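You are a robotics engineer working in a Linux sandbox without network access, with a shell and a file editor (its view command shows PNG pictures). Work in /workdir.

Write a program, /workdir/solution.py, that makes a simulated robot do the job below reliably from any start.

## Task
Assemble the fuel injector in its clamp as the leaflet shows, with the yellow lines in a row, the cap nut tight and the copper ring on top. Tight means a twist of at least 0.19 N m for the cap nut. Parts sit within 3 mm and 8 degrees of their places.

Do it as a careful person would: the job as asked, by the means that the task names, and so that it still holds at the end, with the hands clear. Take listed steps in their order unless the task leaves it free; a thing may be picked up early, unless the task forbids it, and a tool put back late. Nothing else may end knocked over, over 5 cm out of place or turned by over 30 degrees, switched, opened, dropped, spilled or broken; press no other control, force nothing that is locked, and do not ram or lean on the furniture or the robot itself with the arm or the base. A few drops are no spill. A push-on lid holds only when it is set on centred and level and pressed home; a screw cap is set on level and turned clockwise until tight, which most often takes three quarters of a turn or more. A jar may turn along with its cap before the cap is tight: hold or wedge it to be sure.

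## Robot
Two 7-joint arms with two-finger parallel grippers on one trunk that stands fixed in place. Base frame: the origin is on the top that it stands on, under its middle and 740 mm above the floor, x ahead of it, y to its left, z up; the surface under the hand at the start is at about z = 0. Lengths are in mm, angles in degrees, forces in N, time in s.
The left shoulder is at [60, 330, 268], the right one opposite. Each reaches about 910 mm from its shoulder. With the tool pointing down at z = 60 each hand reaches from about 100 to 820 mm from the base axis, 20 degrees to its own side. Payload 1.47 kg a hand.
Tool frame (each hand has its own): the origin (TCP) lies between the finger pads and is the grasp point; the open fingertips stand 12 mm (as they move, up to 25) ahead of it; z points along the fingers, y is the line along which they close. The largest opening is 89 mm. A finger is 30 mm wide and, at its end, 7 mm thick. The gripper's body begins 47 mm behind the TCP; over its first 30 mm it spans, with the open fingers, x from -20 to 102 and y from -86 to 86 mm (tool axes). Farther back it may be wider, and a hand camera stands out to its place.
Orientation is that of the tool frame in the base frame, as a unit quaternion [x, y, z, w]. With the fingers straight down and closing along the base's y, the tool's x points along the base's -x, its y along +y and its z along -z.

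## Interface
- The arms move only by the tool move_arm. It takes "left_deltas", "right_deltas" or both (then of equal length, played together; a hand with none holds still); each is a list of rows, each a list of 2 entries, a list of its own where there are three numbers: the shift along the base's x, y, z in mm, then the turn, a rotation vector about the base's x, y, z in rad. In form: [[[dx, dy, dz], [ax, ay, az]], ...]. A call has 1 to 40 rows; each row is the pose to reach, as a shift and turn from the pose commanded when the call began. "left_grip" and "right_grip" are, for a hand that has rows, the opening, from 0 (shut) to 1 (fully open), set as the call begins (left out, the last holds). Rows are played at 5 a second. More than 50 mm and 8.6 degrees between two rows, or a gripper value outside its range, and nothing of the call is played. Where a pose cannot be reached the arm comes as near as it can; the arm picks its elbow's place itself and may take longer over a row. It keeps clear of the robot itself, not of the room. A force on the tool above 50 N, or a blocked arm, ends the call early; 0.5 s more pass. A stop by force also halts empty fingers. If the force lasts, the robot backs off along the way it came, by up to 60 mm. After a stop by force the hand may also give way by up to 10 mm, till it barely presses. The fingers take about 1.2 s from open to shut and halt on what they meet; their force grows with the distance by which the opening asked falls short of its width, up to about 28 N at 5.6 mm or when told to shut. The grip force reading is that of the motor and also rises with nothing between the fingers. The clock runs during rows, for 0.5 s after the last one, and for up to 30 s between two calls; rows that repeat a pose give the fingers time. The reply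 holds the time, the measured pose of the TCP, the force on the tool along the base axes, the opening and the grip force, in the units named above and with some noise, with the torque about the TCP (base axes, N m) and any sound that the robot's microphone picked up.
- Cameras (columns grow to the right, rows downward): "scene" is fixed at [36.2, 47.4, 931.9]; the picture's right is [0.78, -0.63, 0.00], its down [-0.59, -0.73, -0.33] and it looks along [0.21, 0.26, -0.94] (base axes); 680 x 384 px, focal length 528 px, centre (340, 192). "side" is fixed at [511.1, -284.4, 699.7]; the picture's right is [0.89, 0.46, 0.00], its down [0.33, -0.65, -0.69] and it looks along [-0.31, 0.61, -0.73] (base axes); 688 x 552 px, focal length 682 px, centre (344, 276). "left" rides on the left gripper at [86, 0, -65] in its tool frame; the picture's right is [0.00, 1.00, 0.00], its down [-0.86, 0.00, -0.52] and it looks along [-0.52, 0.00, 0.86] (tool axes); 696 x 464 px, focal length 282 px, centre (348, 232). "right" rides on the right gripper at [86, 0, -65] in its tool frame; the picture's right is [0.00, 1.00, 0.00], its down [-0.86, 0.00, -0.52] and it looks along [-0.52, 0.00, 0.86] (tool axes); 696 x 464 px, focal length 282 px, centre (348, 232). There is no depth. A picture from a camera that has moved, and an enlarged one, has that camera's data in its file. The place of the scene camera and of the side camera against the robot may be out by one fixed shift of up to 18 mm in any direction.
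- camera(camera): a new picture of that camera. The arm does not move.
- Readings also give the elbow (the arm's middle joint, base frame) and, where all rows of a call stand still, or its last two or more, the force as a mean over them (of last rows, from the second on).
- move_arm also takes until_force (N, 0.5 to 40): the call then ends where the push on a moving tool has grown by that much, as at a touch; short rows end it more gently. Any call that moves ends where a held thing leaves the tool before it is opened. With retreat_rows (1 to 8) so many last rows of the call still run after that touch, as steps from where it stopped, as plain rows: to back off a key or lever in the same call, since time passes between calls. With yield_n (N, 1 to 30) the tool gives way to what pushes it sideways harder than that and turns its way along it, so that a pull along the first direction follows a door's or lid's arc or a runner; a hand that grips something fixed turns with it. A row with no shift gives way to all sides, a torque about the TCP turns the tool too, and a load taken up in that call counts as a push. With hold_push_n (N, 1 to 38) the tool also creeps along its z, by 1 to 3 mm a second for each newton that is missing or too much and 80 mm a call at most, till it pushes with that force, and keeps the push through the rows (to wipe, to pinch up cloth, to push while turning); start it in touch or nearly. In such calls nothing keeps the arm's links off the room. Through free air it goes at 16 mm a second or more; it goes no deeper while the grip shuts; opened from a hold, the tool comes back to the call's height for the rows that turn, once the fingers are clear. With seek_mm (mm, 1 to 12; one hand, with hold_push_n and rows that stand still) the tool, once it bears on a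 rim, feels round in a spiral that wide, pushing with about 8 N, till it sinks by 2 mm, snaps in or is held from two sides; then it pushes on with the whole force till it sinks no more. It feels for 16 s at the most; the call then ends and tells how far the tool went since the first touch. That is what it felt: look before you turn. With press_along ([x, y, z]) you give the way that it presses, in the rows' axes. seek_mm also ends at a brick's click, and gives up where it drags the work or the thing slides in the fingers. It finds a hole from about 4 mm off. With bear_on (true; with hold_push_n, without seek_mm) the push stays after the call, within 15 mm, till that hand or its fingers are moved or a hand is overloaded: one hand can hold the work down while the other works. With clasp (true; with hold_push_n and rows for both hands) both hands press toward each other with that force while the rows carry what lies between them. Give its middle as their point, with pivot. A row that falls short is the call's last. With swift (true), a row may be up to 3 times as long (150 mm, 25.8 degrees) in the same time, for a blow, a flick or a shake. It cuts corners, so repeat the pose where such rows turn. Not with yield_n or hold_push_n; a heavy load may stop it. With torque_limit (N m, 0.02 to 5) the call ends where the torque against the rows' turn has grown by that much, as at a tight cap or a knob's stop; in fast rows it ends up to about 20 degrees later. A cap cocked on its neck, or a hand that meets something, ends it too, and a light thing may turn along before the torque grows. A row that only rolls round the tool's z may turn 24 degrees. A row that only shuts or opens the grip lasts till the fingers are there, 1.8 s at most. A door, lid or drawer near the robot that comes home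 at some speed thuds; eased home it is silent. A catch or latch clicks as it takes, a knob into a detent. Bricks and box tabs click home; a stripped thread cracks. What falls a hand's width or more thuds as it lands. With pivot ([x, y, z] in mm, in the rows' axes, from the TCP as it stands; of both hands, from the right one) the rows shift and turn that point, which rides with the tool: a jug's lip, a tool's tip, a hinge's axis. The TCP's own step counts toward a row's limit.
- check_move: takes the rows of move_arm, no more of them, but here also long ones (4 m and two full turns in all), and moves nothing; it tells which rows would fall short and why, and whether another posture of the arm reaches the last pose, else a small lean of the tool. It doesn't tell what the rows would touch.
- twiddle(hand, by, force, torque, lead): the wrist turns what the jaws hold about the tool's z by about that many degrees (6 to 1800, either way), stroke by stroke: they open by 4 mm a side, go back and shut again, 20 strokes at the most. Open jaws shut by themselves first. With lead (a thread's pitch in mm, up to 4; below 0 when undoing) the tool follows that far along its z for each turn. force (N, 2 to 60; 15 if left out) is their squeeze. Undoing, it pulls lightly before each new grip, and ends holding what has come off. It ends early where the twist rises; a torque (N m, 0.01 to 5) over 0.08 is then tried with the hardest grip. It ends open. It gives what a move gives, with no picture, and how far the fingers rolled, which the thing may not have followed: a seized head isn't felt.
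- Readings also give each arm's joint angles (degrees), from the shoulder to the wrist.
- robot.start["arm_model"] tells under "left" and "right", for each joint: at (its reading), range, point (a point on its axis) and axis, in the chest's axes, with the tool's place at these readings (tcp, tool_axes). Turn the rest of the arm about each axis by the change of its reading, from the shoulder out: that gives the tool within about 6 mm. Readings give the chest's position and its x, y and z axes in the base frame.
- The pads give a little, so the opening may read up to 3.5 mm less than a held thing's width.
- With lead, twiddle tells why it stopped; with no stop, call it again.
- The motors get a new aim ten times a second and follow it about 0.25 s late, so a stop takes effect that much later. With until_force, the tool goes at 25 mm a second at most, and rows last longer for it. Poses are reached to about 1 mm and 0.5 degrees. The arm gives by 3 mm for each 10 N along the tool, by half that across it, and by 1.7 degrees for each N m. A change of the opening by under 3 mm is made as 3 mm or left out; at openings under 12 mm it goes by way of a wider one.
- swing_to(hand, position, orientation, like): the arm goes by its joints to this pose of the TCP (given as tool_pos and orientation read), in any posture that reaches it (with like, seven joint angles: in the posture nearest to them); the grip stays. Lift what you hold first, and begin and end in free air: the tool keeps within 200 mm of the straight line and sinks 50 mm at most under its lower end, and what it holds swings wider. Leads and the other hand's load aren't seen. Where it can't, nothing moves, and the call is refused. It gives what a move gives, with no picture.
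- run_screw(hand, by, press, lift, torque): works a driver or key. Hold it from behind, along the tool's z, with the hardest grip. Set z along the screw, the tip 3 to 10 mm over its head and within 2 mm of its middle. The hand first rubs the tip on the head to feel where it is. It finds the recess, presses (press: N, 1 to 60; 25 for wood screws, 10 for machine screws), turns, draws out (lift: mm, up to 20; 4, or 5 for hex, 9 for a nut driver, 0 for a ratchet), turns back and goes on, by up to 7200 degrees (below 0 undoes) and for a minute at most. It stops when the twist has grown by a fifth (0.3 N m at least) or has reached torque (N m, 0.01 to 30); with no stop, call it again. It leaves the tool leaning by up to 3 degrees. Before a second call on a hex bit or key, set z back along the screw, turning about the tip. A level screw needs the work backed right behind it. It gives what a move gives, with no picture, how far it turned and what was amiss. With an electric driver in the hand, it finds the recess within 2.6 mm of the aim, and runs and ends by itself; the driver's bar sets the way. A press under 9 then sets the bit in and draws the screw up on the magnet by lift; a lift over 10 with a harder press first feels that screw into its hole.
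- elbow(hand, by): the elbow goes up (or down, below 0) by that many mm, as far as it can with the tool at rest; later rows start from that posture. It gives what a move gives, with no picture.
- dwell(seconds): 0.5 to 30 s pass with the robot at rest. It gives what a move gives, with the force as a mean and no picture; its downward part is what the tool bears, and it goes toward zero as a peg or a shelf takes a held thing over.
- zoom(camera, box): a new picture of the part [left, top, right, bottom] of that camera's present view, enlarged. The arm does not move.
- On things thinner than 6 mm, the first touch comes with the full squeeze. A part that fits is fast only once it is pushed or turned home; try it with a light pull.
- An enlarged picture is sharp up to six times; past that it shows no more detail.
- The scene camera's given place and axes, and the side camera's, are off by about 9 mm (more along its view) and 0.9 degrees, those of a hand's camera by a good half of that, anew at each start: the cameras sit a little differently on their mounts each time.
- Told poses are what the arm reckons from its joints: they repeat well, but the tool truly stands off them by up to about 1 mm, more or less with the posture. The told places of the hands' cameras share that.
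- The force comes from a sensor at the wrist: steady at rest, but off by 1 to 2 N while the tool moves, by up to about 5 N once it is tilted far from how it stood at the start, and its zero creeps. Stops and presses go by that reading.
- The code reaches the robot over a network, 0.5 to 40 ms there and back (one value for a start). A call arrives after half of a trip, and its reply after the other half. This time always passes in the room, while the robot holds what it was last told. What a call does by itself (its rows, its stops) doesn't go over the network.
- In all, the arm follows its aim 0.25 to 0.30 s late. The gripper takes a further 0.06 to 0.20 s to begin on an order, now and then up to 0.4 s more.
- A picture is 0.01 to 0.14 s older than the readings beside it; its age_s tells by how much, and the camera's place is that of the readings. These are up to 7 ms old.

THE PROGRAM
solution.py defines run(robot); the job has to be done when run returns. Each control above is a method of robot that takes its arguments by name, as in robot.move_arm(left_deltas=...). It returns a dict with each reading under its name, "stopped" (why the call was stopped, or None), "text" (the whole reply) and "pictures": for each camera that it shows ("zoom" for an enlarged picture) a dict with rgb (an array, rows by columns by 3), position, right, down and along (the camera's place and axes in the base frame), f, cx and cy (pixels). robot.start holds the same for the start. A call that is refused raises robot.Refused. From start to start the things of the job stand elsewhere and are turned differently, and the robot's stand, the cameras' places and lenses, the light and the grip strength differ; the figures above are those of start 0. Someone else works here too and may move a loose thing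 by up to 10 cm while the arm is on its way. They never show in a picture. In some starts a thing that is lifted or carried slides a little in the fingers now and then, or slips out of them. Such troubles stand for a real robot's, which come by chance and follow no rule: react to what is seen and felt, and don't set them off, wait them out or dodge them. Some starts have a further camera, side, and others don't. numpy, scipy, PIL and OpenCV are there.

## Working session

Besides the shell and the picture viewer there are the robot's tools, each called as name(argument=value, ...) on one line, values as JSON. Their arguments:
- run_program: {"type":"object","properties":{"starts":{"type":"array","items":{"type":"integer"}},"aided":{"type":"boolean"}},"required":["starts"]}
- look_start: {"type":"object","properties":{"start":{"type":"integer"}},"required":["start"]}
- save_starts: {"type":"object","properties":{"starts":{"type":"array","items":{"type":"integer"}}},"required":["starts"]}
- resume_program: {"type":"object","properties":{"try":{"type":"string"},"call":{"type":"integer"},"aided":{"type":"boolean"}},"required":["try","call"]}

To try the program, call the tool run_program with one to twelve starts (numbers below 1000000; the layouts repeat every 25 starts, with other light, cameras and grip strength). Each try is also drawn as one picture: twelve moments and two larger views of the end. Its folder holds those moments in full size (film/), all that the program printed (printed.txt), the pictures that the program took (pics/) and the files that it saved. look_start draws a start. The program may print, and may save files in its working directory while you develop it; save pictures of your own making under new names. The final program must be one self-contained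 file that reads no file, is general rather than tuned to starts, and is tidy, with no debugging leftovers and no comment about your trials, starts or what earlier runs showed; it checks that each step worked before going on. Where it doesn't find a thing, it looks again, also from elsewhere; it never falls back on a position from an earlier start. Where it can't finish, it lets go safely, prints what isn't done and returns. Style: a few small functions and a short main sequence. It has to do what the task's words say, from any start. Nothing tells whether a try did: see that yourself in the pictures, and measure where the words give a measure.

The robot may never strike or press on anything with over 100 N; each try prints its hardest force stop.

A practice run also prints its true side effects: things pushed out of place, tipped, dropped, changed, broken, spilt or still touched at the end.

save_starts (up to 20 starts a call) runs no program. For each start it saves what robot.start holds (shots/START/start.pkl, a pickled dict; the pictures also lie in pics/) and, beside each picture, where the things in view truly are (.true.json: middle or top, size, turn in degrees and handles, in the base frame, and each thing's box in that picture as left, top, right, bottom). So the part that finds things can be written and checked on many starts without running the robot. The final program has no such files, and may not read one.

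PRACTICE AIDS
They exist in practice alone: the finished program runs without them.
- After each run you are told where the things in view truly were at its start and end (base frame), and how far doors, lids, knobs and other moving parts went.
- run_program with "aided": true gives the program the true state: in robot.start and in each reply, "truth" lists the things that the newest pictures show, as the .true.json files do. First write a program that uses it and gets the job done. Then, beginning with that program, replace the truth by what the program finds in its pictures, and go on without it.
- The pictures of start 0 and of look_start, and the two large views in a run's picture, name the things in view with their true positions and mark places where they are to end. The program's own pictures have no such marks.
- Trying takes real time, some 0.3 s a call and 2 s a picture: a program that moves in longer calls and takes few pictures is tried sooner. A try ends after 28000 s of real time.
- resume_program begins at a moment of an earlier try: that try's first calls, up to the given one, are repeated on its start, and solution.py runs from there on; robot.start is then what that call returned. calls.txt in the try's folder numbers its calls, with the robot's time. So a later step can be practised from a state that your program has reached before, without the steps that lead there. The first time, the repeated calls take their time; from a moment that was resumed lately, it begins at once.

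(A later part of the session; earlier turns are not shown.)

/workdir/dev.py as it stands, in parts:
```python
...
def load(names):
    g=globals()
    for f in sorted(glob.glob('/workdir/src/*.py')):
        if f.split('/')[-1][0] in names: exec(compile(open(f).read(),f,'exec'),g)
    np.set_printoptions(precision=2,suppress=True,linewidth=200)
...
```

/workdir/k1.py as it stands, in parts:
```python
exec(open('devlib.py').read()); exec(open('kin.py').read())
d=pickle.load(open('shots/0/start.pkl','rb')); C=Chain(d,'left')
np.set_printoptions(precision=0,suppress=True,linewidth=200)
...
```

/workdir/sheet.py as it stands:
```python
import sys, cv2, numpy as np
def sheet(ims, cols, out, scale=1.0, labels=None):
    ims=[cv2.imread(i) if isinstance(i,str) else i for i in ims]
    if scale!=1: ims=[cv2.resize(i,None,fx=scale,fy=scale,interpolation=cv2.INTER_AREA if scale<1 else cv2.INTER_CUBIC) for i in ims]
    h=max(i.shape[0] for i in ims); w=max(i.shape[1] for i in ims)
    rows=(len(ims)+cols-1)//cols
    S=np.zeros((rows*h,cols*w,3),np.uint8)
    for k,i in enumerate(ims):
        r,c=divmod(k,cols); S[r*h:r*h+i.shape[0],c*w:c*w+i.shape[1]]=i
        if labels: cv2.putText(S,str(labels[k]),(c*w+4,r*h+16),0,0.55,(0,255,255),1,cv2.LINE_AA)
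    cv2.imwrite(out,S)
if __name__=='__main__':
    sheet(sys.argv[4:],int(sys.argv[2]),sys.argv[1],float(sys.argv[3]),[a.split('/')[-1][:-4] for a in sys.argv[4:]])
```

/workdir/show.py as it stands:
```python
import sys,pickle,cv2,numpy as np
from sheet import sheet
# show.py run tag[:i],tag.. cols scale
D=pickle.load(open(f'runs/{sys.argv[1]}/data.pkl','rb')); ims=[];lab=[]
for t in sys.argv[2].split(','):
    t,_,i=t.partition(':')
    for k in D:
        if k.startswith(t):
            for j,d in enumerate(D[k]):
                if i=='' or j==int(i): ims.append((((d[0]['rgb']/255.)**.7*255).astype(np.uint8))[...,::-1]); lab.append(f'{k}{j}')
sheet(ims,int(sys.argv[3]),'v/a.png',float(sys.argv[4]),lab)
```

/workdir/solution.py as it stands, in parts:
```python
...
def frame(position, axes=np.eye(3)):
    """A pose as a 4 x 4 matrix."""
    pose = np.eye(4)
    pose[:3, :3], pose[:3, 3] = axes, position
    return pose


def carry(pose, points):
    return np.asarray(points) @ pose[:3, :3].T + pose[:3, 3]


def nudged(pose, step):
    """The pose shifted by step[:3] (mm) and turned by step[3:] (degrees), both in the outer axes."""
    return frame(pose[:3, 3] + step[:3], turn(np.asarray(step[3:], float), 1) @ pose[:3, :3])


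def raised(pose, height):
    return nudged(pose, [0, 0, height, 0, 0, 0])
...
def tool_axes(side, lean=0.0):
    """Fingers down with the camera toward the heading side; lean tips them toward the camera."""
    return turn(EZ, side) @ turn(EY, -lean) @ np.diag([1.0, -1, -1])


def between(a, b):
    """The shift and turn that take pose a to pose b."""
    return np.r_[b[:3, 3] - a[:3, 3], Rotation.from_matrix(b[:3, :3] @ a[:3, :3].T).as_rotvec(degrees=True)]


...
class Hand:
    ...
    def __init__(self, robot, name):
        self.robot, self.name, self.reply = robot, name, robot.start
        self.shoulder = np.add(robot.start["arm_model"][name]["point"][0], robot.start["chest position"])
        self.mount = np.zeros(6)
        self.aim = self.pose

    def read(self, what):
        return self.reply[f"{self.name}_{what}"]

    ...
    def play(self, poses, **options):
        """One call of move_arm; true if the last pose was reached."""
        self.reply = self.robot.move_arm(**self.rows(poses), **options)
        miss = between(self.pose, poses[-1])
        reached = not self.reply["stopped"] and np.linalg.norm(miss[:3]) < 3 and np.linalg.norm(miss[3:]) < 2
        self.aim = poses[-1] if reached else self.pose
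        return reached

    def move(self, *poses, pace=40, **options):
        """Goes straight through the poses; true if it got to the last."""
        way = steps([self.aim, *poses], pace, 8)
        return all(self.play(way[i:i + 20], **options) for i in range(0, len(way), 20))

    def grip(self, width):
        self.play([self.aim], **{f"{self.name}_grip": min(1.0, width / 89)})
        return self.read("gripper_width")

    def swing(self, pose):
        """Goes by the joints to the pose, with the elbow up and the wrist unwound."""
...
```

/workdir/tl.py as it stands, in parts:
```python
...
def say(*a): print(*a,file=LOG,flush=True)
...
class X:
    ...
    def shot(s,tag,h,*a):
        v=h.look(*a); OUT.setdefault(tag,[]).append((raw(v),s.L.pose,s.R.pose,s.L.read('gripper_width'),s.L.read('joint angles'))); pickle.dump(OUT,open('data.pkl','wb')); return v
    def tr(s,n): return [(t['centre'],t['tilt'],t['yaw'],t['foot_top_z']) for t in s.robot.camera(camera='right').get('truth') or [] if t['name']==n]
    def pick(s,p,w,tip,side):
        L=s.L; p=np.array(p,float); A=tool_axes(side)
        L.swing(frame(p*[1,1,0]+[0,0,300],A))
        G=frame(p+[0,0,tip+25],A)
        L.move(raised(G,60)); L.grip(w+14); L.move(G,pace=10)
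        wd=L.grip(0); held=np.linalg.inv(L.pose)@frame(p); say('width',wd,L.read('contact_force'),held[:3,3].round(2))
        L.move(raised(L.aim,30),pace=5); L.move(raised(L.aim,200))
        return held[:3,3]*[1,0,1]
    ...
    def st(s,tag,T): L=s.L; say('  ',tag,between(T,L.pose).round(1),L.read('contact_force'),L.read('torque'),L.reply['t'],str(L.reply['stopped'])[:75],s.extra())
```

View /workdir/v/a.png

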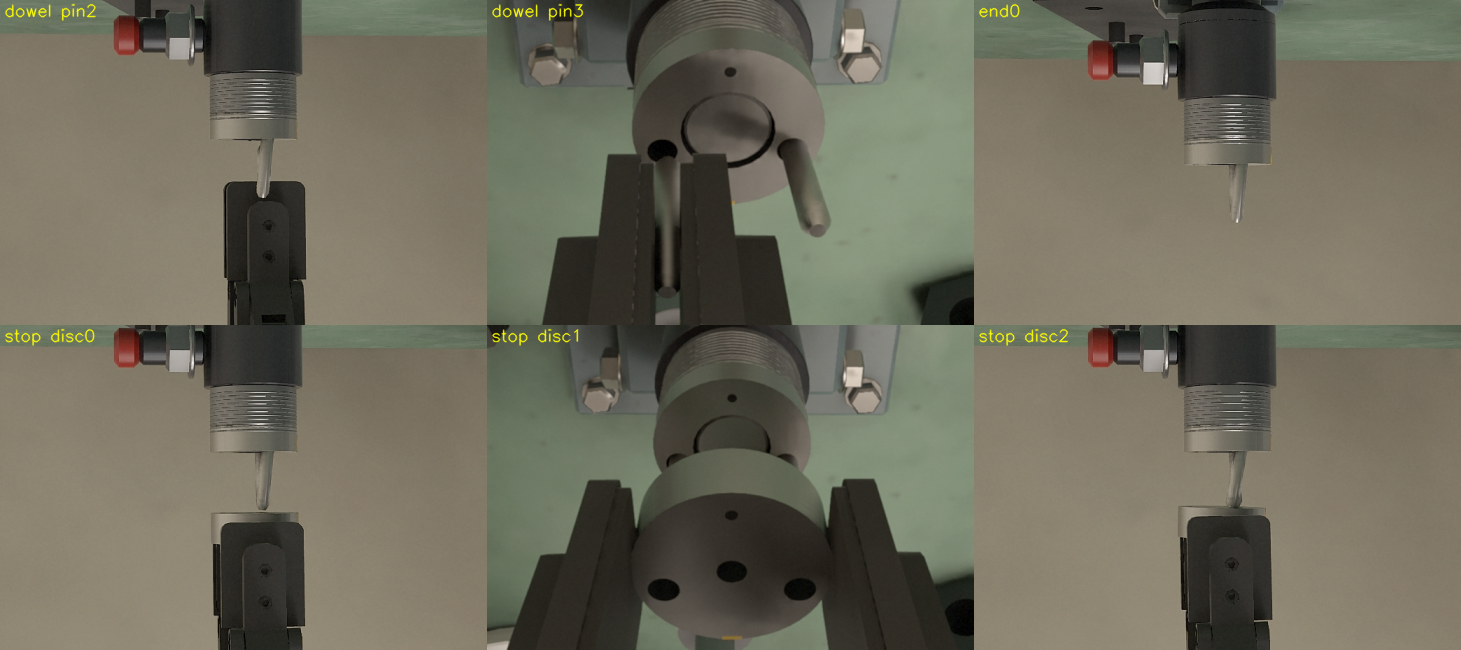

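```bash
cd /workdir && grep -n -B3 -A1 "swing" runs/016_start0/calls.txt | tail -6
cat > t.py <<'EOF'
def run(robot):
    x=X(robot); L,R,B=x.L,x.R,x.B
    for y in (11.93,-11.93):
        L.grip(0)
        A=tool_axes(-4.8); T=frame(carry(B,[4.35,y,24]),A)
        L.move(raised(T,50)); L.move(raised(T,28),pace=15)
        L.move(raised(T,5),pace=2,until_force=3); x.st('touch',T)
        L.play([L.aim]*8,hold_push_n=35); x.st('press',T); L.aim=L.pose
        say('  ->',x.tr('dowel pin'))
        L.move(raised(T,30)); L.grip(12); L.move(raised(T,3.5),pace=5,until_force=5); x.st('down',T); say(L.read('gripper_width'),L.grip(0)); x.st('pinch',T)
        say(L.grip(11)); L.move(raised(T,30),pace=10); say('  ->',x.tr('dowel pin'))
    T=frame(carry(B,[4.35,0,24]),tool_axes(-94.8)); L.grip(16); L.move(raised(T,30)); L.move(raised(T,3.5),pace=5,until_force=5); x.st('down',T); say(L.grip(0)); x.st('pinch',T)
    L.grip(16); L.move(raised(T,30),pace=10); say('  ->',x.tr('dowel pin')); x.shot('end',L,B[:3,3]+[0,0,10],55); L.move(raised(T,130))
    x.shot('end',R,B[:3,3],55)
    name='stop disc'; say(name); held=x.pick([249.46,86.03,0],35,3,3)
    A=tool_axes(-4.8); T=frame(carry(B,[0,0,0])-A@held,A)
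    L.move(raised(T,100)); L.move(raised(T,24),pace=15); x.st('above',T)
    for z in np.arange(22,-7,-2.):
        L.play([raised(T,z)]*2); L.aim=raised(T,z); x.st(z,T)
        if L.read('contact_force')[2]>(6 if between(T,L.pose)[2]>18 else 20): break
    say('  ->',x.tr(name)); x.shot(name,R,B[:3,3]+[0,0,15],65)
EOF
cat src/*.py tl.py t.py > solution.py
```

```text
--
92-92 137.2 s camera
93-93 138.4 s move_arm
94-94 138.4 s zoom
95:95 139.9 s swing_to
96-96 141.8 s move_arm
```

resume_program(try="016_start0", call=93, aided=true)

```text
start 0: the program ran to its end; ended at 210 s after 62 calls; force stops 0; side effects: fi disc is still touched; picture: runs/017_start0/film.png
truly, at the start (base frame, mm): spacer sleeve middle [420.0, 277.0, 7.0], turned -21.0 degrees; spring middle [311.0, 501.0, 16.0], turned -36.0 degrees; thrust piece middle [203.0, 150.0, 10.0], turned -31.0 degrees; dowel pin middle [293.0, 373.0, 19.0], turned -80.0 degrees; dowel pin middle [301.0, 323.0, 19.0], turned -80.0 degrees; stop disc middle [250.0, 86.0, 6.0], turned -87.0 degrees; nozzle needle middle [285.0, 422.0, 31.0], turned -80.0 degrees; nozzle middle [130.0, 230.0, 30.0], turned 79.0 degrees; copper ring middle [268.0, -50.0, 18.0], turned -79.0 degrees; cap nut middle [108.0, 109.0, 22.0], turned 108.0 degrees; parts holder middle [321.0, 377.0, 14.0], turned -80.0 degrees; ring peg middle [268.0, -50.0, 11.0], turned -79.0 degrees; injector leaflet middle [564.0, 182.0, 133.0], turned -97.0 degrees; valve bonnet middle [276.0, -201.0, 23.0], turned -95.0 degrees; corroded disc middle [383.0, -251.0, 37.0], turned -95.0 degrees
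truly, at the end (base frame, mm): thrust piece middle [292.0, 209.0, 90.0], turned 35.0 degrees; dowel pin middle [288.0, 221.0, 105.0], turned -175.0 degrees; dowel pin middle [286.0, 197.0, 108.0], turned -176.0 degrees; stop disc middle [292.0, 209.0, 106.0], turned -95.0 degrees; nozzle needle middle [285.0, 422.0, 31.0], turned -80.0 degrees; nozzle middle [130.0, 230.0, 30.0], turned 79.0 degrees; copper ring middle [268.0, -50.0, 18.0], turned -79.0 degrees; cap nut middle [108.0, 109.0, 22.0], turned 108.0 degrees; valve bonnet middle [276.0, -201.0, 23.0], turned -95.0 degrees; corroded disc middle [383.0, -251.0, 37.0], turned -95.0 degrees; ring peg middle [268.0, -50.0, 11.0], turned -79.0 degrees; parts holder middle [321.0, 377.0, 14.0], turned -80.0 degrees; injector leaflet middle [564.0, 182.0, 133.0], turned -97.0 degrees
```

```bash
cd /workdir && echo 'cat $(ls -d /workdir/runs/* | tail -1)/log.txt | cut -c1-${1:-200} | tr -s " "' > lg && chmod +x lg && ./lg
```

```text
 touch [-0.1 -0.4 23. 0.2 0.1 -0.1] [0.2, 0.6, 0.2] [-0.1, 0.03, 0.0] 143.3 stopped in row 4 (left hand): the force on the tool changed by as much as w 
 press [ 1.8 -1.2 21.9 0.1 -0.2 -0.1] [-14.2, 7.5, 36.0] [0.14, 0.29, 0.02] 145.5 None 
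 -> [([288.0, 221.0, 107.0], 1, -176.0, [92.0, 122.0]), ([288.0, 197.0, 108.0], 11, -175.0, [93.0, 123.0])]
 down [-2.5 1.5 0.6 0.3 0.7 -0. ] [-0.4, 0.3, 0.7] [0.0, 0.03, 0.01] 150.4 stopped in row 4 (left hand): the force on the tool changed by as much as w 
12.1 4.8
 pinch [-2.7 0.5 0.7 0. 0.7 -0.1] [-0.7, -3.0, -0.2] [-0.17, 0.04, 0.0] 151.6 None 
10.9
 -> [([288.0, 221.0, 107.0], 1, -176.0, [92.0, 122.0]), ([288.0, 197.0, 108.0], 9, -176.0, [93.0, 123.0])]
 touch [ 0. 0.2 22.2 -0.3 0.1 -0.1] [-0.8, 0.3, 0.4] [-0.04, -0.09, 0.01] 158.3 stopped in row 5 (left hand): the force on the tool changed by as much as w 
 press [ 3. -0.8 20.4 -0.4 -0.2 -0.1] [-11.2, 7.8, 34.6] [0.15, 0.3, 0.0] 160.5 None 
 -> [([290.0, 221.0, 106.0], 8, -175.0, [91.0, 122.0]), ([288.0, 197.0, 108.0], 9, -176.0, [93.0, 123.0])]
 down [-2.5 0.6 0.7 0.5 0.4 0.4] [-0.4, 0.4, 0.6] [-0.02, 0.0, 0.01] 164.5 stopped in row 4 (left hand): the force on the tool changed by as much as w 
12.1 4.8
 pinch [-2.5 0.4 0.6 0.4 0.4 0.6] [-0.2, -0.7, -0.1] [-0.04, -0.01, 0.02] 165.6 None 
10.9
 -> [([288.0, 221.0, 105.0], 1, -175.0, [90.0, 120.0]), ([288.0, 197.0, 108.0], 9, -176.0, [93.0, 123.0])]
 down [ 0.2 0.1 3.2 0.2 -0. -0.1] [-0.1, 0.4, 0.0] [-0.05, -0.02, 0.0] 173.5 None 
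4.8
 pinch [ 0.2 0.1 3.4 0.2 -0. -0.1] [0.1, 0.3, 0.3] [-0.07, 0.04, 0.0] 174.9 None 
 -> [([288.0, 221.0, 105.0], 0, -175.0, [90.0, 120.0]), ([286.0, 197.0, 108.0], 1, -176.0, [93.0, 123.0])]
stop disc
width 34.9 [-0.1, 0.3, 0.2] [-0.28 0.81 27.2 ]
 above [ 0.1 0.6 23.7 0.2 -0.2 0.1] [0.1, 0.5, -0.6] [-0.07, 0.01, 0.0] 195.5 None 
 22.0 [-0.1 0.2 21.4 0.2 -0.2 0.1] [-0.1, 0.2, -0.9] [-0.02, -0.02, 0.0] 196.5 None 
 20.0 [-0.1 0.6 19.6 0.2 -0.2 0.1] [-0.1, 0.1, -0.9] [-0.01, -0.01, 0.0] 197.5 None 
 18.0 [ 0.2 0.4 17.3 0.2 -0.2 0.1] [0.2, 0.3, -0.7] [-0.04, 0.02, 0.0] 198.4 None 
 16.0 [ 0.4 0.1 15.7 0.2 -0.2 0.1] [0.3, 0.4, -0.9] [-0.05, 0.04, 0.0] 199.4 None 
 14.0 [-0. 0.7 13.4 0.2 -0.2 0.1] [0.1, 0.4, -0.9] [-0.05, 0.01, 0.0] 200.4 None 
 12.0 [ 0.2 0.3 11.7 0.2 -0.2 0.1] [0.0, 0.4, -1.1] [-0.06, 0.01, 0.0] 201.3 None 
 10.0 [-0.1 0.5 9.2 0.2 -0.2 0.1] [0.4, 0.4, -0.8] [-0.06, 0.07, 0.0] 202.3 None 
 8.0 [-0. 0.3 7.8 0.2 -0.2 0.1] [-0.1, 0.4, -1.0] [-0.06, -0.01, 0.0] 203.3 None 
 6.0 [-0.4 0.3 5.9 0.2 -0.2 0.1] [0.1, 0.3, -1.1] [-0.05, 0.02, 0.01] 204.2 None 
 4.0 [-0.3 0.6 3.5 0.2 -0.2 0.1] [0.2, 0.3, -0.8] [-0.05, 0.03, 0.01] 205.2 None 
 2.0 [-0.1 0.2 1.1 0.2 -0.2 0.1] [0.2, 0.3, -0.9] [-0.04, 0.02, 0.0] 206.2 None 
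 0.0 [-0.2 0.4 -0.2 0.2 -0.2 0.1] [0.3, 0.4, -0.8] [-0.05, 0.04, 0.0] 207.2 None 
 -2.0 [ 0.1 0.2 -0.3 0.1 -0.2 -0. ] [-1.9, 1.4, 4.6] [0.03, 0.0, -0.04] 208.1 None 
 -4.0 [ 0.1 0.2 -0.3 0.1 -0.2 -0. ] [-5.3, 3.2, 10.6] [-0.01, 0.1, -0.02] 209.1 None 
 -6.0 [ 0.2 0.2 -0.3 0.2 -0.2 0.1] [-7.5, 4.3, 15.3] [0.02, 0.16, 0.01] 210.1 None 
 -> [([292.0, 209.0, 106.0], 0, -95.0, [100.0, 112.0])]
```

```bash
cd /workdir && grep -n -E " (104\.4|129\.6) s" runs/016_start0/calls.txt; tail -3 runs/017_start0/calls.txt
cat > t.py <<'EOF'
def run(robot):
    x=X(robot); L,R,B=x.L,x.R,x.B
    name='dowel pin'
    for k,y in enumerate((11.93,-11.93)):
        A=tool_axes(-5)
        if k: 
            L.move(raised(L.aim,130)); held=x.pick([292.95,372.52,4],4.6,14.5,90)
            T=frame(carry(B,[4.35,y,0])-A@held,A); L.move(raised(T,80)); L.move(raised(T,2),pace=15)
        else: T=frame(carry(B,[4.35,y,0])-A@[-.18,0,40],A)
        L.move(raised(T,-8),pace=2,until_force=4); x.st('down',T)
        if k==0:
            for i in range(3):
                L.move(raised(L.aim,-4),pace=.7,yield_n=1); x.st('yield',T); say('  ->',[p for p in x.tr(name) if p[0][2]>50]); say(L.reply['text'][-200:].replace('\n','|'))
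        else:
            aim=raised(T,-4)
            for i in range(8):
                aim=raised(aim,-2); L.play([aim]*2); L.aim=aim; x.st('fb',T); 
                f=np.array(L.read('contact_force')); e=between(T,L.pose)
                aim=nudged(aim,np.r_[f[:2]*0.2-e[:2]*0.7,0,0,0,0]); say('  ->',between(T,aim)[:3],x.tr(name)[0])
                if f[2]>18: break
        L.grip(10); L.aim=L.pose; L.move(raised(T,60),pace=20); say('  ->',x.tr(name))
EOF
cat src/*.py tl.py t.py > solution.py
```

```text
62:62 104.4 s move_arm
63:63 104.4 s zoom
64:64 104.4 s zoom
82:82 129.6 s move_arm
83:83 129.6 s zoom
153 210.1 s move_arm
154 210.1 s camera
155 210.1 s zoom
```

resume_program(try="016_start0", call=62, aided=true)

```text
start 0: the program ran to its end; ended at 145 s after 40 calls; force stops 0; side effects: none; picture: runs/018_start0/film.png
truly, at the start (base frame, mm): spacer sleeve middle [420.0, 277.0, 7.0], turned -21.0 degrees; spring middle [311.0, 501.0, 16.0], turned -36.0 degrees; thrust piece middle [203.0, 150.0, 10.0], turned -31.0 degrees; dowel pin middle [293.0, 373.0, 19.0], turned -80.0 degrees; dowel pin middle [301.0, 323.0, 19.0], turned -80.0 degrees; stop disc middle [250.0, 86.0, 6.0], turned -87.0 degrees; nozzle needle middle [285.0, 422.0, 31.0], turned -80.0 degrees; nozzle middle [130.0, 230.0, 30.0], turned 79.0 degrees; copper ring middle [268.0, -50.0, 18.0], turned -79.0 degrees; cap nut middle [108.0, 109.0, 22.0], turned 108.0 degrees; parts holder middle [321.0, 377.0, 14.0], turned -80.0 degrees; ring peg middle [268.0, -50.0, 11.0], turned -79.0 degrees; injector leaflet middle [564.0, 182.0, 133.0], turned -97.0 degrees; valve bonnet middle [276.0, -201.0, 23.0], turned -95.0 degrees; corroded disc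 middle [383.0, -251.0, 37.0], turned -95.0 degrees
truly, at the end (base frame, mm): thrust piece middle [292.0, 209.0, 90.0], turned 35.0 degrees; dowel pin middle [289.0, 221.0, 105.0], turned -176.0 degrees; dowel pin middle [286.0, 197.0, 110.0], turned -176.0 degrees; stop disc middle [250.0, 86.0, 6.0], turned -87.0 degrees; nozzle needle middle [285.0, 422.0, 31.0], turned -80.0 degrees; nozzle middle [130.0, 230.0, 30.0], turned 79.0 degrees; copper ring middle [268.0, -50.0, 18.0], turned -79.0 degrees; cap nut middle [108.0, 109.0, 22.0], turned 108.0 degrees; valve bonnet middle [276.0, -201.0, 23.0], turned -95.0 degrees; corroded disc middle [383.0, -251.0, 37.0], turned -95.0 degrees; ring peg middle [268.0, -50.0, 11.0], turned -79.0 degrees; parts holder middle [321.0, 377.0, 14.0], turned -80.0 degrees; injector leaflet middle [564.0, 182.0, 133.0], turned -97.0 degrees
```

```bash
cd /workdir && ./lg
```

```text
 down [ 0.1 -0. -4.2 0.1 -0.1 -0. ] [0.3, 0.3, 0.5] [-0.06, -0.05, 0.0] 106.1 stopped in row 6 (left hand): the force on the tool changed by as much as w 
 yield [-0.1 -0.1 -4.2 0.1 -0.3 -0. ] [1.8, 2.4, 3.9] [0.0, -0.05, 0.0] 107.9 None 
 -> [([286.0, 197.0, 111.0], 0, -176.0, [96.0, 126.0])]
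|right_elbow: [-25.1, -509.0, 490.1]|left joints allow a turn about the tool's z of: [250.0, -200.0]|chest position: [-0.0, -0.0, 268.2]|chest axes: [[1.0, 0.0, 0.0], [0.0, 1.0, 0.0], [0.0, 0.0, 1.0]]
 yield [ 0.2 -0.3 -5.9 0.1 -0.3 -0. ] [0.7, 3.3, 7.2] [0.03, -0.02, 0.0] 109.7 None 
 -> [([286.0, 197.0, 110.0], 0, -176.0, [95.0, 125.0])]
elbow: [-25.1, -509.0, 490.1]|left joints allow a turn about the tool's z of: [250.0, -200.0]|chest position: [-0.0, -0.0, 268.2]|chest axes: [[1.0, 0.0, 0.0001], [0.0, 1.0, 0.0], [-0.0001, 0.0, 1.0]]
 yield [ 0.2 -0.3 -5.9 -0. -0.3 -0. ] [-0.7, 3.6, 12.3] [0.03, 0.03, 0.0] 111.5 None 
 -> [([286.0, 197.0, 110.0], 0, -176.0, [95.0, 125.0])]
[-25.1, -509.0, 490.1]|left joints allow a turn about the tool's z of: [250.0, -200.0]|chest position: [-0.0, -0.0, 268.2]|chest axes: [[1.0, 0.0, 0.0001], [0.0, 1.0, 0.0001], [-0.0001, -0.0001, 1.0]]
 -> [([293.0, 373.0, 19.0], 0, -80.0, [4.0, 34.0]), ([286.0, 197.0, 110.0], 0, -176.0, [95.0, 125.0])]
width 4.8 [0.1, 0.4, -0.2] [ 0.38 -0.19 39.9 ]
 down [ 1. -0.6 -5.1 0.2 -0. -0. ] [0.5, 0.4, -1.2] [-0.04, -0.04, 0.0] 134.0 stopped in row 6 (left hand): the force on the tool changed by as much as w 
 fb [ 0.2 0.2 -4.6 -0.5 0. -0. ] [2.0, -1.0, -0.8] [-0.1, -0.02, 0.0] 134.9 None 
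 -> [ 0.28 -0.31 -6. ] ([288.0, 221.0, 111.0], 0, -176.0, [96.0, 126.0])
 fb [ 0.4 -0. -5. -0.2 0.1 -0.2] [-0.4, 0.6, 3.6] [-0.05, 0.06, 0.0] 135.9 None 
 -> [-0.07 -0.16 -8. ] ([288.0, 221.0, 110.0], 0, -176.0, [95.0, 125.0])
 fb [ 0.4 0.5 -6.3 -0.5 0. -0. ] [-0.8, 0.1, 6.2] [-0.06, 0.03, 0.0] 136.9 None 
 -> [ -0.49 -0.46 -10. ] ([288.0, 221.0, 109.0], 0, -176.0, [94.0, 124.0])
 fb [ 0.4 -0.1 -7.1 -0.3 -0.1 -0. ] [0.2, 2.1, 8.4] [-0.01, 0.0, 0.0] 137.9 None 
 -> [ -0.72 0.06 -12. ] ([288.0, 221.0, 109.0], 0, -176.0, [94.0, 124.0])
 fb [-0. -0.1 -8.6 -0.4 -0.4 -0. ] [1.2, 1.3, 8.8] [0.02, -0.03, 0.0] 138.9 None 
 -> [ -0.46 0.42 -14. ] ([288.0, 221.0, 107.0], 1, -176.0, [92.0, 122.0])
 fb [ 0.5 0.2 -9.7 -0.4 -0.2 -0. ] [-2.5, 1.4, 13.2] [0.0, 0.16, 0.0] 139.9 None 
 -> [ -1.29 0.59 -16. ] ([289.0, 221.0, 106.0], 0, -176.0, [91.0, 121.0])
 fb [ 0.4 0.1 -10.7 -0.4 -0.4 -0. ] [-1.0, 2.2, 13.6] [0.0, 0.09, 0.01] 140.8 None 
 -> [ -1.76 0.99 -18. ] ([289.0, 221.0, 105.0], 1, -176.0, [90.0, 120.0])
 fb [ 0.4 0.1 -11. -0.5 -0.6 -0. ] [-1.8, 2.0, 17.9] [0.03, 0.12, 0.0] 141.8 None 
 -> [ -2.38 1.35 -20. ] ([289.0, 221.0, 105.0], 1, -176.0, [90.0, 120.0])
 -> [([289.0, 221.0, 105.0], 1, -176.0, [90.0, 120.0]), ([286.0, 197.0, 110.0], 0, -176.0, [95.0, 125.0])]
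```

```bash
cd /workdir
cat > t.py <<'EOF'
def run(robot):
    x=X(robot); L,R,B=x.L,x.R,x.B
    L.play([L.aim]*2); L.grip(45); L.move(raised(L.aim,40),pace=10); L.move(raised(L.aim,130))
    R.move(raised(R.aim,25))
    for name,p,w,tip,side,pside,zs in (('nozzle needle',[284.77,421.65,4.5],8,25,90,-4.8,(14,-3)),('nozzle',[129.64,229.67,0],18,20,-11-45,175.2-45,(58,6))):
        say(name)
        if name=='nozzle':
            L.swing(frame([160,190,230],tool_axes(-56)))
            for s in (-20,-56,-90): L.move(frame([145,205,150],tool_axes(s))); x.shot('nz',L,np.add(p,[0,0,28]),70)
        held=x.pick(p,w,tip,side)
        A=tool_axes(pside); T=frame(carry(B,[0,0,0])-A@held,A)
        L.swing(raised(T,130)); L.move(raised(T,zs[0]+2),pace=15); x.st('above',T)
        x.shot(name,R,B[:3,3]+[0,0,zs[0]+20],85); x.shot(name,L,B[:3,3]+[0,0,zs[0]+10],75); say('  ->',x.tr(name))
        for z in np.arange(*zs,-2.):
            L.play([raised(T,z)]*2); L.aim=raised(T,z)
            if abs(np.array(L.read('contact_force'))).max()>2 or z%10==0: x.st(z,T)
            if L.read('contact_force')[2]>6: break
        say('  ->',x.tr(name)); x.shot(name,R,B[:3,3]+[0,0,25],85)
        if z>zs[1]+4: break
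        L.play([L.pose]*2); L.grip(w+10); L.move(raised(L.aim,50),pace=10); L.move(raised(L.aim,100)); say('  ->',x.tr(name))
EOF
cat src/*.py tl.py t.py > solution.py
```

```text
(no output)
```

resume_program(try="017_start0", call=153, aided=true)

```text
start 0: the program ran to its end; ended at 298 s after 85 calls; force stops 0; side effects: none; picture: runs/019_start0/film.png
truly, at the start (base frame, mm): spacer sleeve middle [420.0, 277.0, 7.0], turned -21.0 degrees; spring middle [311.0, 501.0, 16.0], turned -36.0 degrees; thrust piece middle [203.0, 150.0, 10.0], turned -31.0 degrees; dowel pin middle [293.0, 373.0, 19.0], turned -80.0 degrees; dowel pin middle [301.0, 323.0, 19.0], turned -80.0 degrees; stop disc middle [250.0, 86.0, 6.0], turned -87.0 degrees; nozzle needle middle [285.0, 422.0, 31.0], turned -80.0 degrees; nozzle middle [130.0, 230.0, 30.0], turned 79.0 degrees; copper ring middle [268.0, -50.0, 18.0], turned -79.0 degrees; cap nut middle [108.0, 109.0, 22.0], turned 108.0 degrees; parts holder middle [321.0, 377.0, 14.0], turned -80.0 degrees; ring peg middle [268.0, -50.0, 11.0], turned -79.0 degrees; injector leaflet middle [564.0, 182.0, 133.0], turned -97.0 degrees; valve bonnet middle [276.0, -201.0, 23.0], turned -95.0 degrees; corroded disc middle [383.0, -251.0, 37.0], turned -95.0 degrees
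truly, at the end (base frame, mm): thrust piece middle [292.0, 209.0, 90.0], turned 35.0 degrees; dowel pin middle [288.0, 221.0, 105.0], turned -175.0 degrees; dowel pin middle [286.0, 197.0, 108.0], turned -176.0 degrees; stop disc middle [292.0, 209.0, 106.0], turned -95.0 degrees; nozzle needle middle [292.0, 209.0, 127.0], turned -175.0 degrees; nozzle middle [130.0, 230.0, 30.0], turned 79.0 degrees; copper ring middle [268.0, -50.0, 18.0], turned -79.0 degrees; cap nut middle [108.0, 109.0, 22.0], turned 108.0 degrees; valve bonnet middle [276.0, -201.0, 23.0], turned -95.0 degrees; corroded disc middle [383.0, -251.0, 37.0], turned -95.0 degrees; ring peg middle [268.0, -50.0, 11.0], turned -79.0 degrees; injector leaflet middle [564.0, 182.0, 133.0], turned -97.0 degrees
```

```bash
cd /workdir && ./lg;  python show.py 019_start0 "noz,nz" 3 0.7
```

```text
nozzle needle
width 8.0 [0.1, 0.1, -0.1] [ 0.48 0.34 50.4 ]
 above [ 0. 0.6 14.9 0. 0. 0.1] [0.2, 0.4, -0.5] [-0.06, 0.03, 0.01] 232.1 None 
 -> [([292.0, 209.0, 142.0], 1, -175.0, [116.0, 168.0])]
 10.0 [ 0. 0.4 9.6 -0. -0.1 0.1] [0.0, 0.2, -0.4] [-0.04, -0.01, 0.0] 235.1 None 
 0.0 [-0.1 0.7 -0.3 -0. -0.1 0.1] [0.0, 0.1, 0.0] [0.0, 0.0, 0.0] 239.9 None 
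 -2.0 [ 0.2 0.5 -0.3 -0. -0.1 0.1] [-1.2, 0.8, 4.3] [0.01, 0.04, 0.01] 240.9 None 
 -> [([292.0, 209.0, 127.0], 0, -175.0, [101.0, 153.0])]
 -> [([292.0, 209.0, 127.0], 0, -175.0, [101.0, 153.0])]
nozzle
width 0.0 [-0.1, 0.4, -0.1] [ 0.74 -0.15 191.2 ]
 above [ 0.1 0.2 60.1 -0.1 0. -0.1] [0.0, 0.2, -0.1] [-0.04, 0.01, 0.01] 267.7 None 
 -> [([130.0, 230.0, 30.0], 0, 79.0, [0.0, 60.0])]
 50.0 [-0. 0.3 50.4 -0.1 0. 0. ] [0.4, 0.3, 0.0] [-0.04, 0.05, 0.0] 272.7 None 
 40.0 [-0.1 0.3 40.3 -0.1 0. 0. ] [0.2, 0.4, 0.1] [-0.06, 0.03, 0.0] 277.5 None 
 30.0 [-0.1 0.3 30.5 -0.1 0. 0. ] [0.2, 0.3, 0.0] [-0.05, 0.03, 0.0] 282.3 None 
 20.0 [-0.3 0.5 20.4 -0.1 0. 0. ] [0.2, -0.1, -0.1] [0.0, 0.03, 0.01] 287.2 None 
 10.0 [ 0.1 0.4 10.6 -0.1 0. 0. ] [0.2, 0.2, -0.1] [-0.04, 0.04, 0.0] 292.0 None 
 -> [([130.0, 230.0, 30.0], 0, 79.0, [0.0, 60.0])]
 -> [([130.0, 230.0, 30.0], 0, 79.0, [0.0, 60.0])]
```

View /workdir/v/a.png

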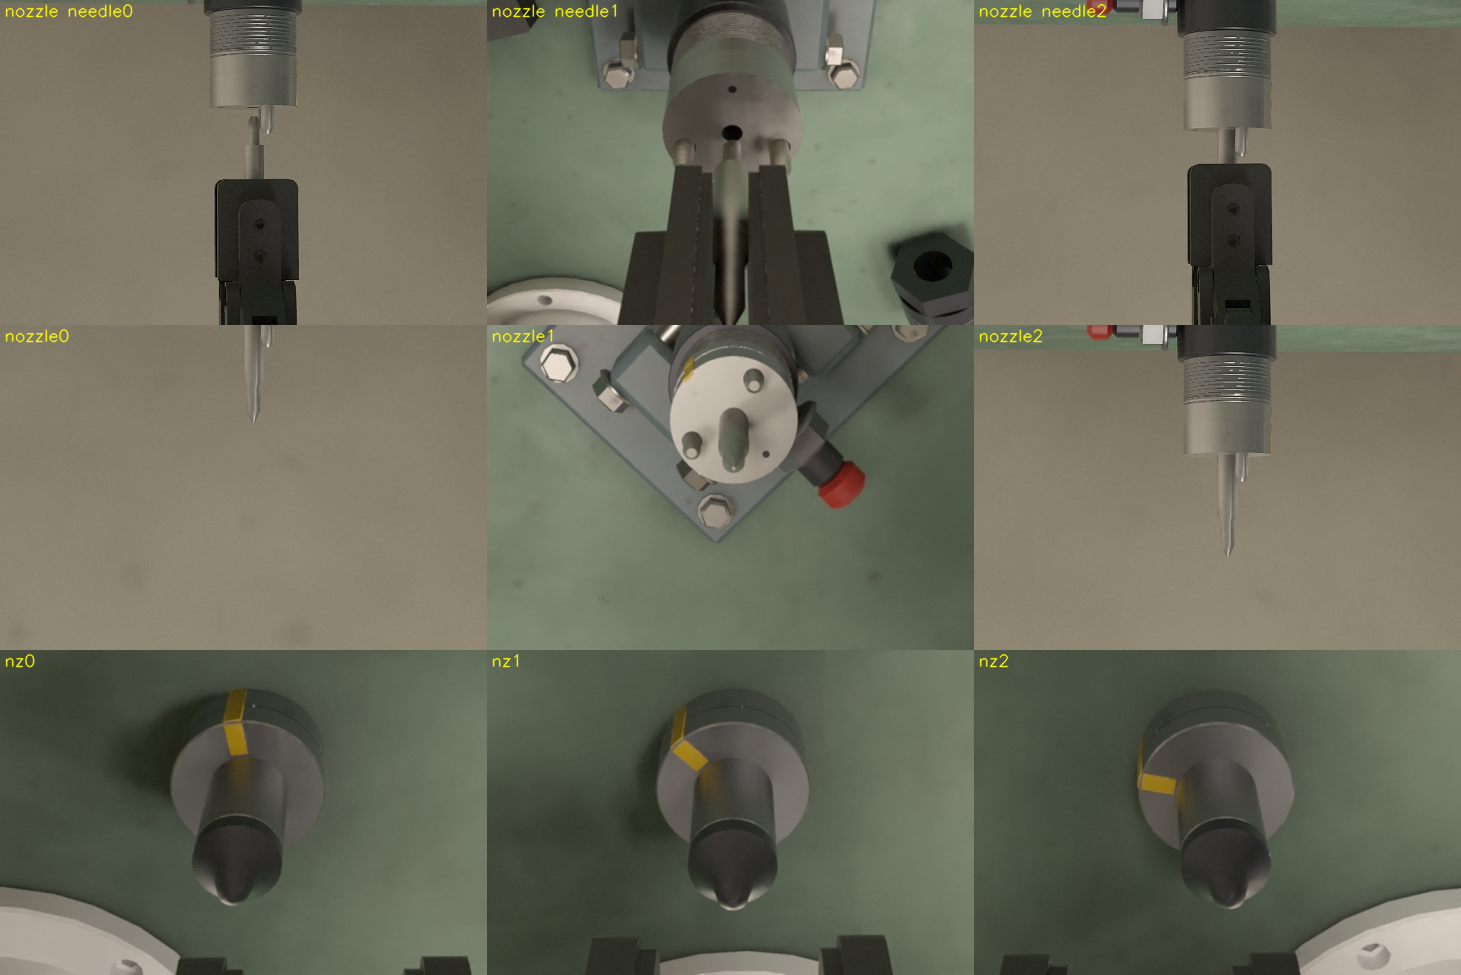

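```bash
cd /workdir && grep -n -B1 swing runs/019_start0/calls.txt | tail -9 | head -3; python - <<'EOF'
s=open('tl.py').read()
s=s.replace('''def pick(s,p,w,tip,side):
        L=s.L; p=np.array(p,float); A=tool_axes(side)
        L.swing(frame(p*[1,1,0]+[0,0,300],A))
        G=frame(p+[0,0,tip+25],A)''','''def pick(s,p,w,tip,side,lean=0):
        L=s.L; p=np.array(p,float); A=tool_axes(side,lean)
        G=frame(p+[0,0,tip+10]-15*A[:,2],A); L.swing(raised(G,220))''')
open('tl.py','w').write(s)
import pickle
st=pickle.load(open('shots/0/start.pkl','rb')); print(st['arm_model']['left'])
EOF
cat > t.py <<'EOF'
def run(robot):
    x=X(robot); L,R,B=x.L,x.R,x.B
    for name,p,w,tip,side,pside,zs in (('nozzle',[129.64,229.67,0],18,22,-11-45,175.2-45,(58,6)),):
        say(name)
        held=x.pick(p,w,tip,side,-20)
        A=tool_axes(pside,-20); T=frame(carry(B,[0,0,0])-A@held,A)
        L.swing(raised(T,130)); L.move(raised(T,zs[0]+2),pace=15); x.st('above',T)
        x.shot(name,R,B[:3,3]+[0,0,zs[0]],120); x.shot(name,L,B[:3,3]+[0,0,zs[0]+10],95); say('  ->',x.tr(name))
        for z in np.arange(*zs,-2.):
            L.play([raised(T,z)]*2); L.aim=raised(T,z)
            if abs(np.array(L.read('contact_force'))).max()>2 or z%10==0: x.st(z,T)
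            if L.read('contact_force')[2]>6: break
        say('  ->',x.tr(name)); x.shot(name,R,B[:3,3]+[0,0,25],85)
        if z>zs[1]+4: return
        L.play([L.pose]*2); L.grip(w+10); L.move(raised(L.aim,50),pace=10); L.move(raised(L.aim,100)); say('  ->',x.tr(name))
        x.shot(name,R,B[:3,3]+[0,0,35],85)
    L.swing(frame([108,109,260],tool_axes(-78)))
    for s in (-20,-80,-140): L.move(frame([108,109,170],tool_axes(s))); x.shot('nut',L,[108,109,22],85)
EOF
cat src/*.py tl.py t.py > solution.py
```

```text
--
186-186 246.2 s camera
187:187 247.5 s swing_to
{'at': [-54.75, -32.61, 18.24, 124.16, 9.72, 87.19, 140.21], 'range': [[-175.0, 175.0], [-116.0, 118.0], [-175.0, 175.0], [-3.0, 181.0], [-175.0, 175.0], [-95.0, 178.0], [-175.0, 175.0]], 'point': [[60.0, 330.0, 0.0], [60.0, 330.0, 0.0], [-31.1, 201.1, 246.8], [6.5, 225.9, 273.7], [280.9, 436.8, 333.1], [280.9, 436.8, 333.1], [339.4, 485.3, 236.0]], 'axis': [[0.0, 0.0, -1.0], [-0.8166, 0.5772, 0.0], [0.311, 0.4401, -0.8424], [-0.6234, 0.7635, 0.1687], [-0.7683, -0.6382, 0.0495], [-0.639, 0.7692, 0.0], [0.0004, 0.0003, 1.0]], 'slides': [False, False, False, False, False, False, False], 'tcp': [339.3, 485.3, 86.2], 'tool_axes': [[-1.0, 0.0013, 0.0004], [0.0013, 1.0, -0.0003], [-0.0004, -0.0003, -1.0]]}
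```

resume_program(try="019_start0", call=185, aided=true)

```text
start 0: the program ran to its end; ended at 302 s after 53 calls; force stops 0; side effects: none; picture: runs/020_start0/film.png
truly, at the start (base frame, mm): spacer sleeve middle [420.0, 277.0, 7.0], turned -21.0 degrees; spring middle [311.0, 501.0, 16.0], turned -36.0 degrees; thrust piece middle [203.0, 150.0, 10.0], turned -31.0 degrees; dowel pin middle [293.0, 373.0, 19.0], turned -80.0 degrees; dowel pin middle [301.0, 323.0, 19.0], turned -80.0 degrees; stop disc middle [250.0, 86.0, 6.0], turned -87.0 degrees; nozzle needle middle [285.0, 422.0, 31.0], turned -80.0 degrees; nozzle middle [130.0, 230.0, 30.0], turned 79.0 degrees; copper ring middle [268.0, -50.0, 18.0], turned -79.0 degrees; cap nut middle [108.0, 109.0, 22.0], turned 108.0 degrees; parts holder middle [321.0, 377.0, 14.0], turned -80.0 degrees; ring peg middle [268.0, -50.0, 11.0], turned -79.0 degrees; injector leaflet middle [564.0, 182.0, 133.0], turned -97.0 degrees; valve bonnet middle [276.0, -201.0, 23.0], turned -95.0 degrees; corroded disc middle [383.0, -251.0, 37.0], turned -95.0 degrees
truly, at the end (base frame, mm): dowel pin middle [289.0, 221.0, 105.0], turned -175.0 degrees; dowel pin middle [287.0, 197.0, 108.0], turned -176.0 degrees; stop disc middle [292.0, 209.0, 106.0], turned -95.0 degrees; nozzle needle middle [292.0, 209.0, 127.0], turned -175.0 degrees; nozzle middle [293.0, 209.0, 143.0], turned -95.0 degrees; copper ring middle [268.0, -50.0, 18.0], turned -79.0 degrees; cap nut middle [108.0, 109.0, 22.0], turned 108.0 degrees; valve bonnet middle [276.0, -201.0, 23.0], turned -95.0 degrees; corroded disc middle [383.0, -251.0, 37.0], turned -95.0 degrees; ring peg middle [268.0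, -50.0, 11.0], turned -79.0 degrees; parts holder middle [321.0, 377.0, 14.0], turned -80.0 degrees; injector leaflet middle [564.0, 182.0, 133.0], turned -97.0 degrees
```

```bash
cd /workdir && ./lg;  python show.py 020_start0 "noz,nut" 3 0.7
```

```text
nozzle
width 17.7 [1.4, 0.4, 0.3] [11.3 0.26 45.7 ]
 above [-0.2 -0.1 59.5 -0.3 -0.2 -0.1] [-1.1, 0.5, -1.2] [-0.03, -0.13, 0.04] 261.8 None 
 -> [([292.0, 208.0, 190.0], 0, -95.0, [160.0, 220.0])]
 50.0 [-0.5 -0.2 49.2 -0.3 -0.2 0. ] [-0.9, 0.2, -1.3] [-0.01, -0.1, 0.04] 266.8 None 
 40.0 [-0.5 -0.2 39.8 -0.3 -0.2 -0.1] [-0.7, 0.4, -1.4] [-0.04, -0.08, 0.03] 271.6 None 
 30.0 [-0.2 0.1 29.4 -0.3 -0.1 -0.1] [-0.8, 0.8, -1.2] [-0.08, -0.07, 0.01] 276.5 None 
 20.0 [-0.2 -0.2 20.4 -0.2 -0.2 -0.1] [0.0, 1.7, 0.1] [-0.06, -0.09, 0.02] 281.3 None 
 12.0 [-0.4 -0.1 13.1 -0.2 -0.2 -0. ] [0.3, 3.0, 1.2] [-0.01, -0.12, 0.01] 285.2 None 
 10.0 [-0. -0.1 13. -0.3 -0.2 -0.1] [-2.6, 2.4, 5.8] [-0.02, 0.02, 0.02] 286.2 None 
 8.0 [ 0.4 -0.2 13.1 -0.4 -0.3 -0.1] [-2.2, 4.0, 8.9] [0.0, 0.03, 0.03] 287.1 None 
 -> [([292.0, 208.0, 143.0], 1, -95.0, [113.0, 174.0])]
 -> [([293.0, 209.0, 143.0], 3, -95.0, [112.0, 174.0])]
```

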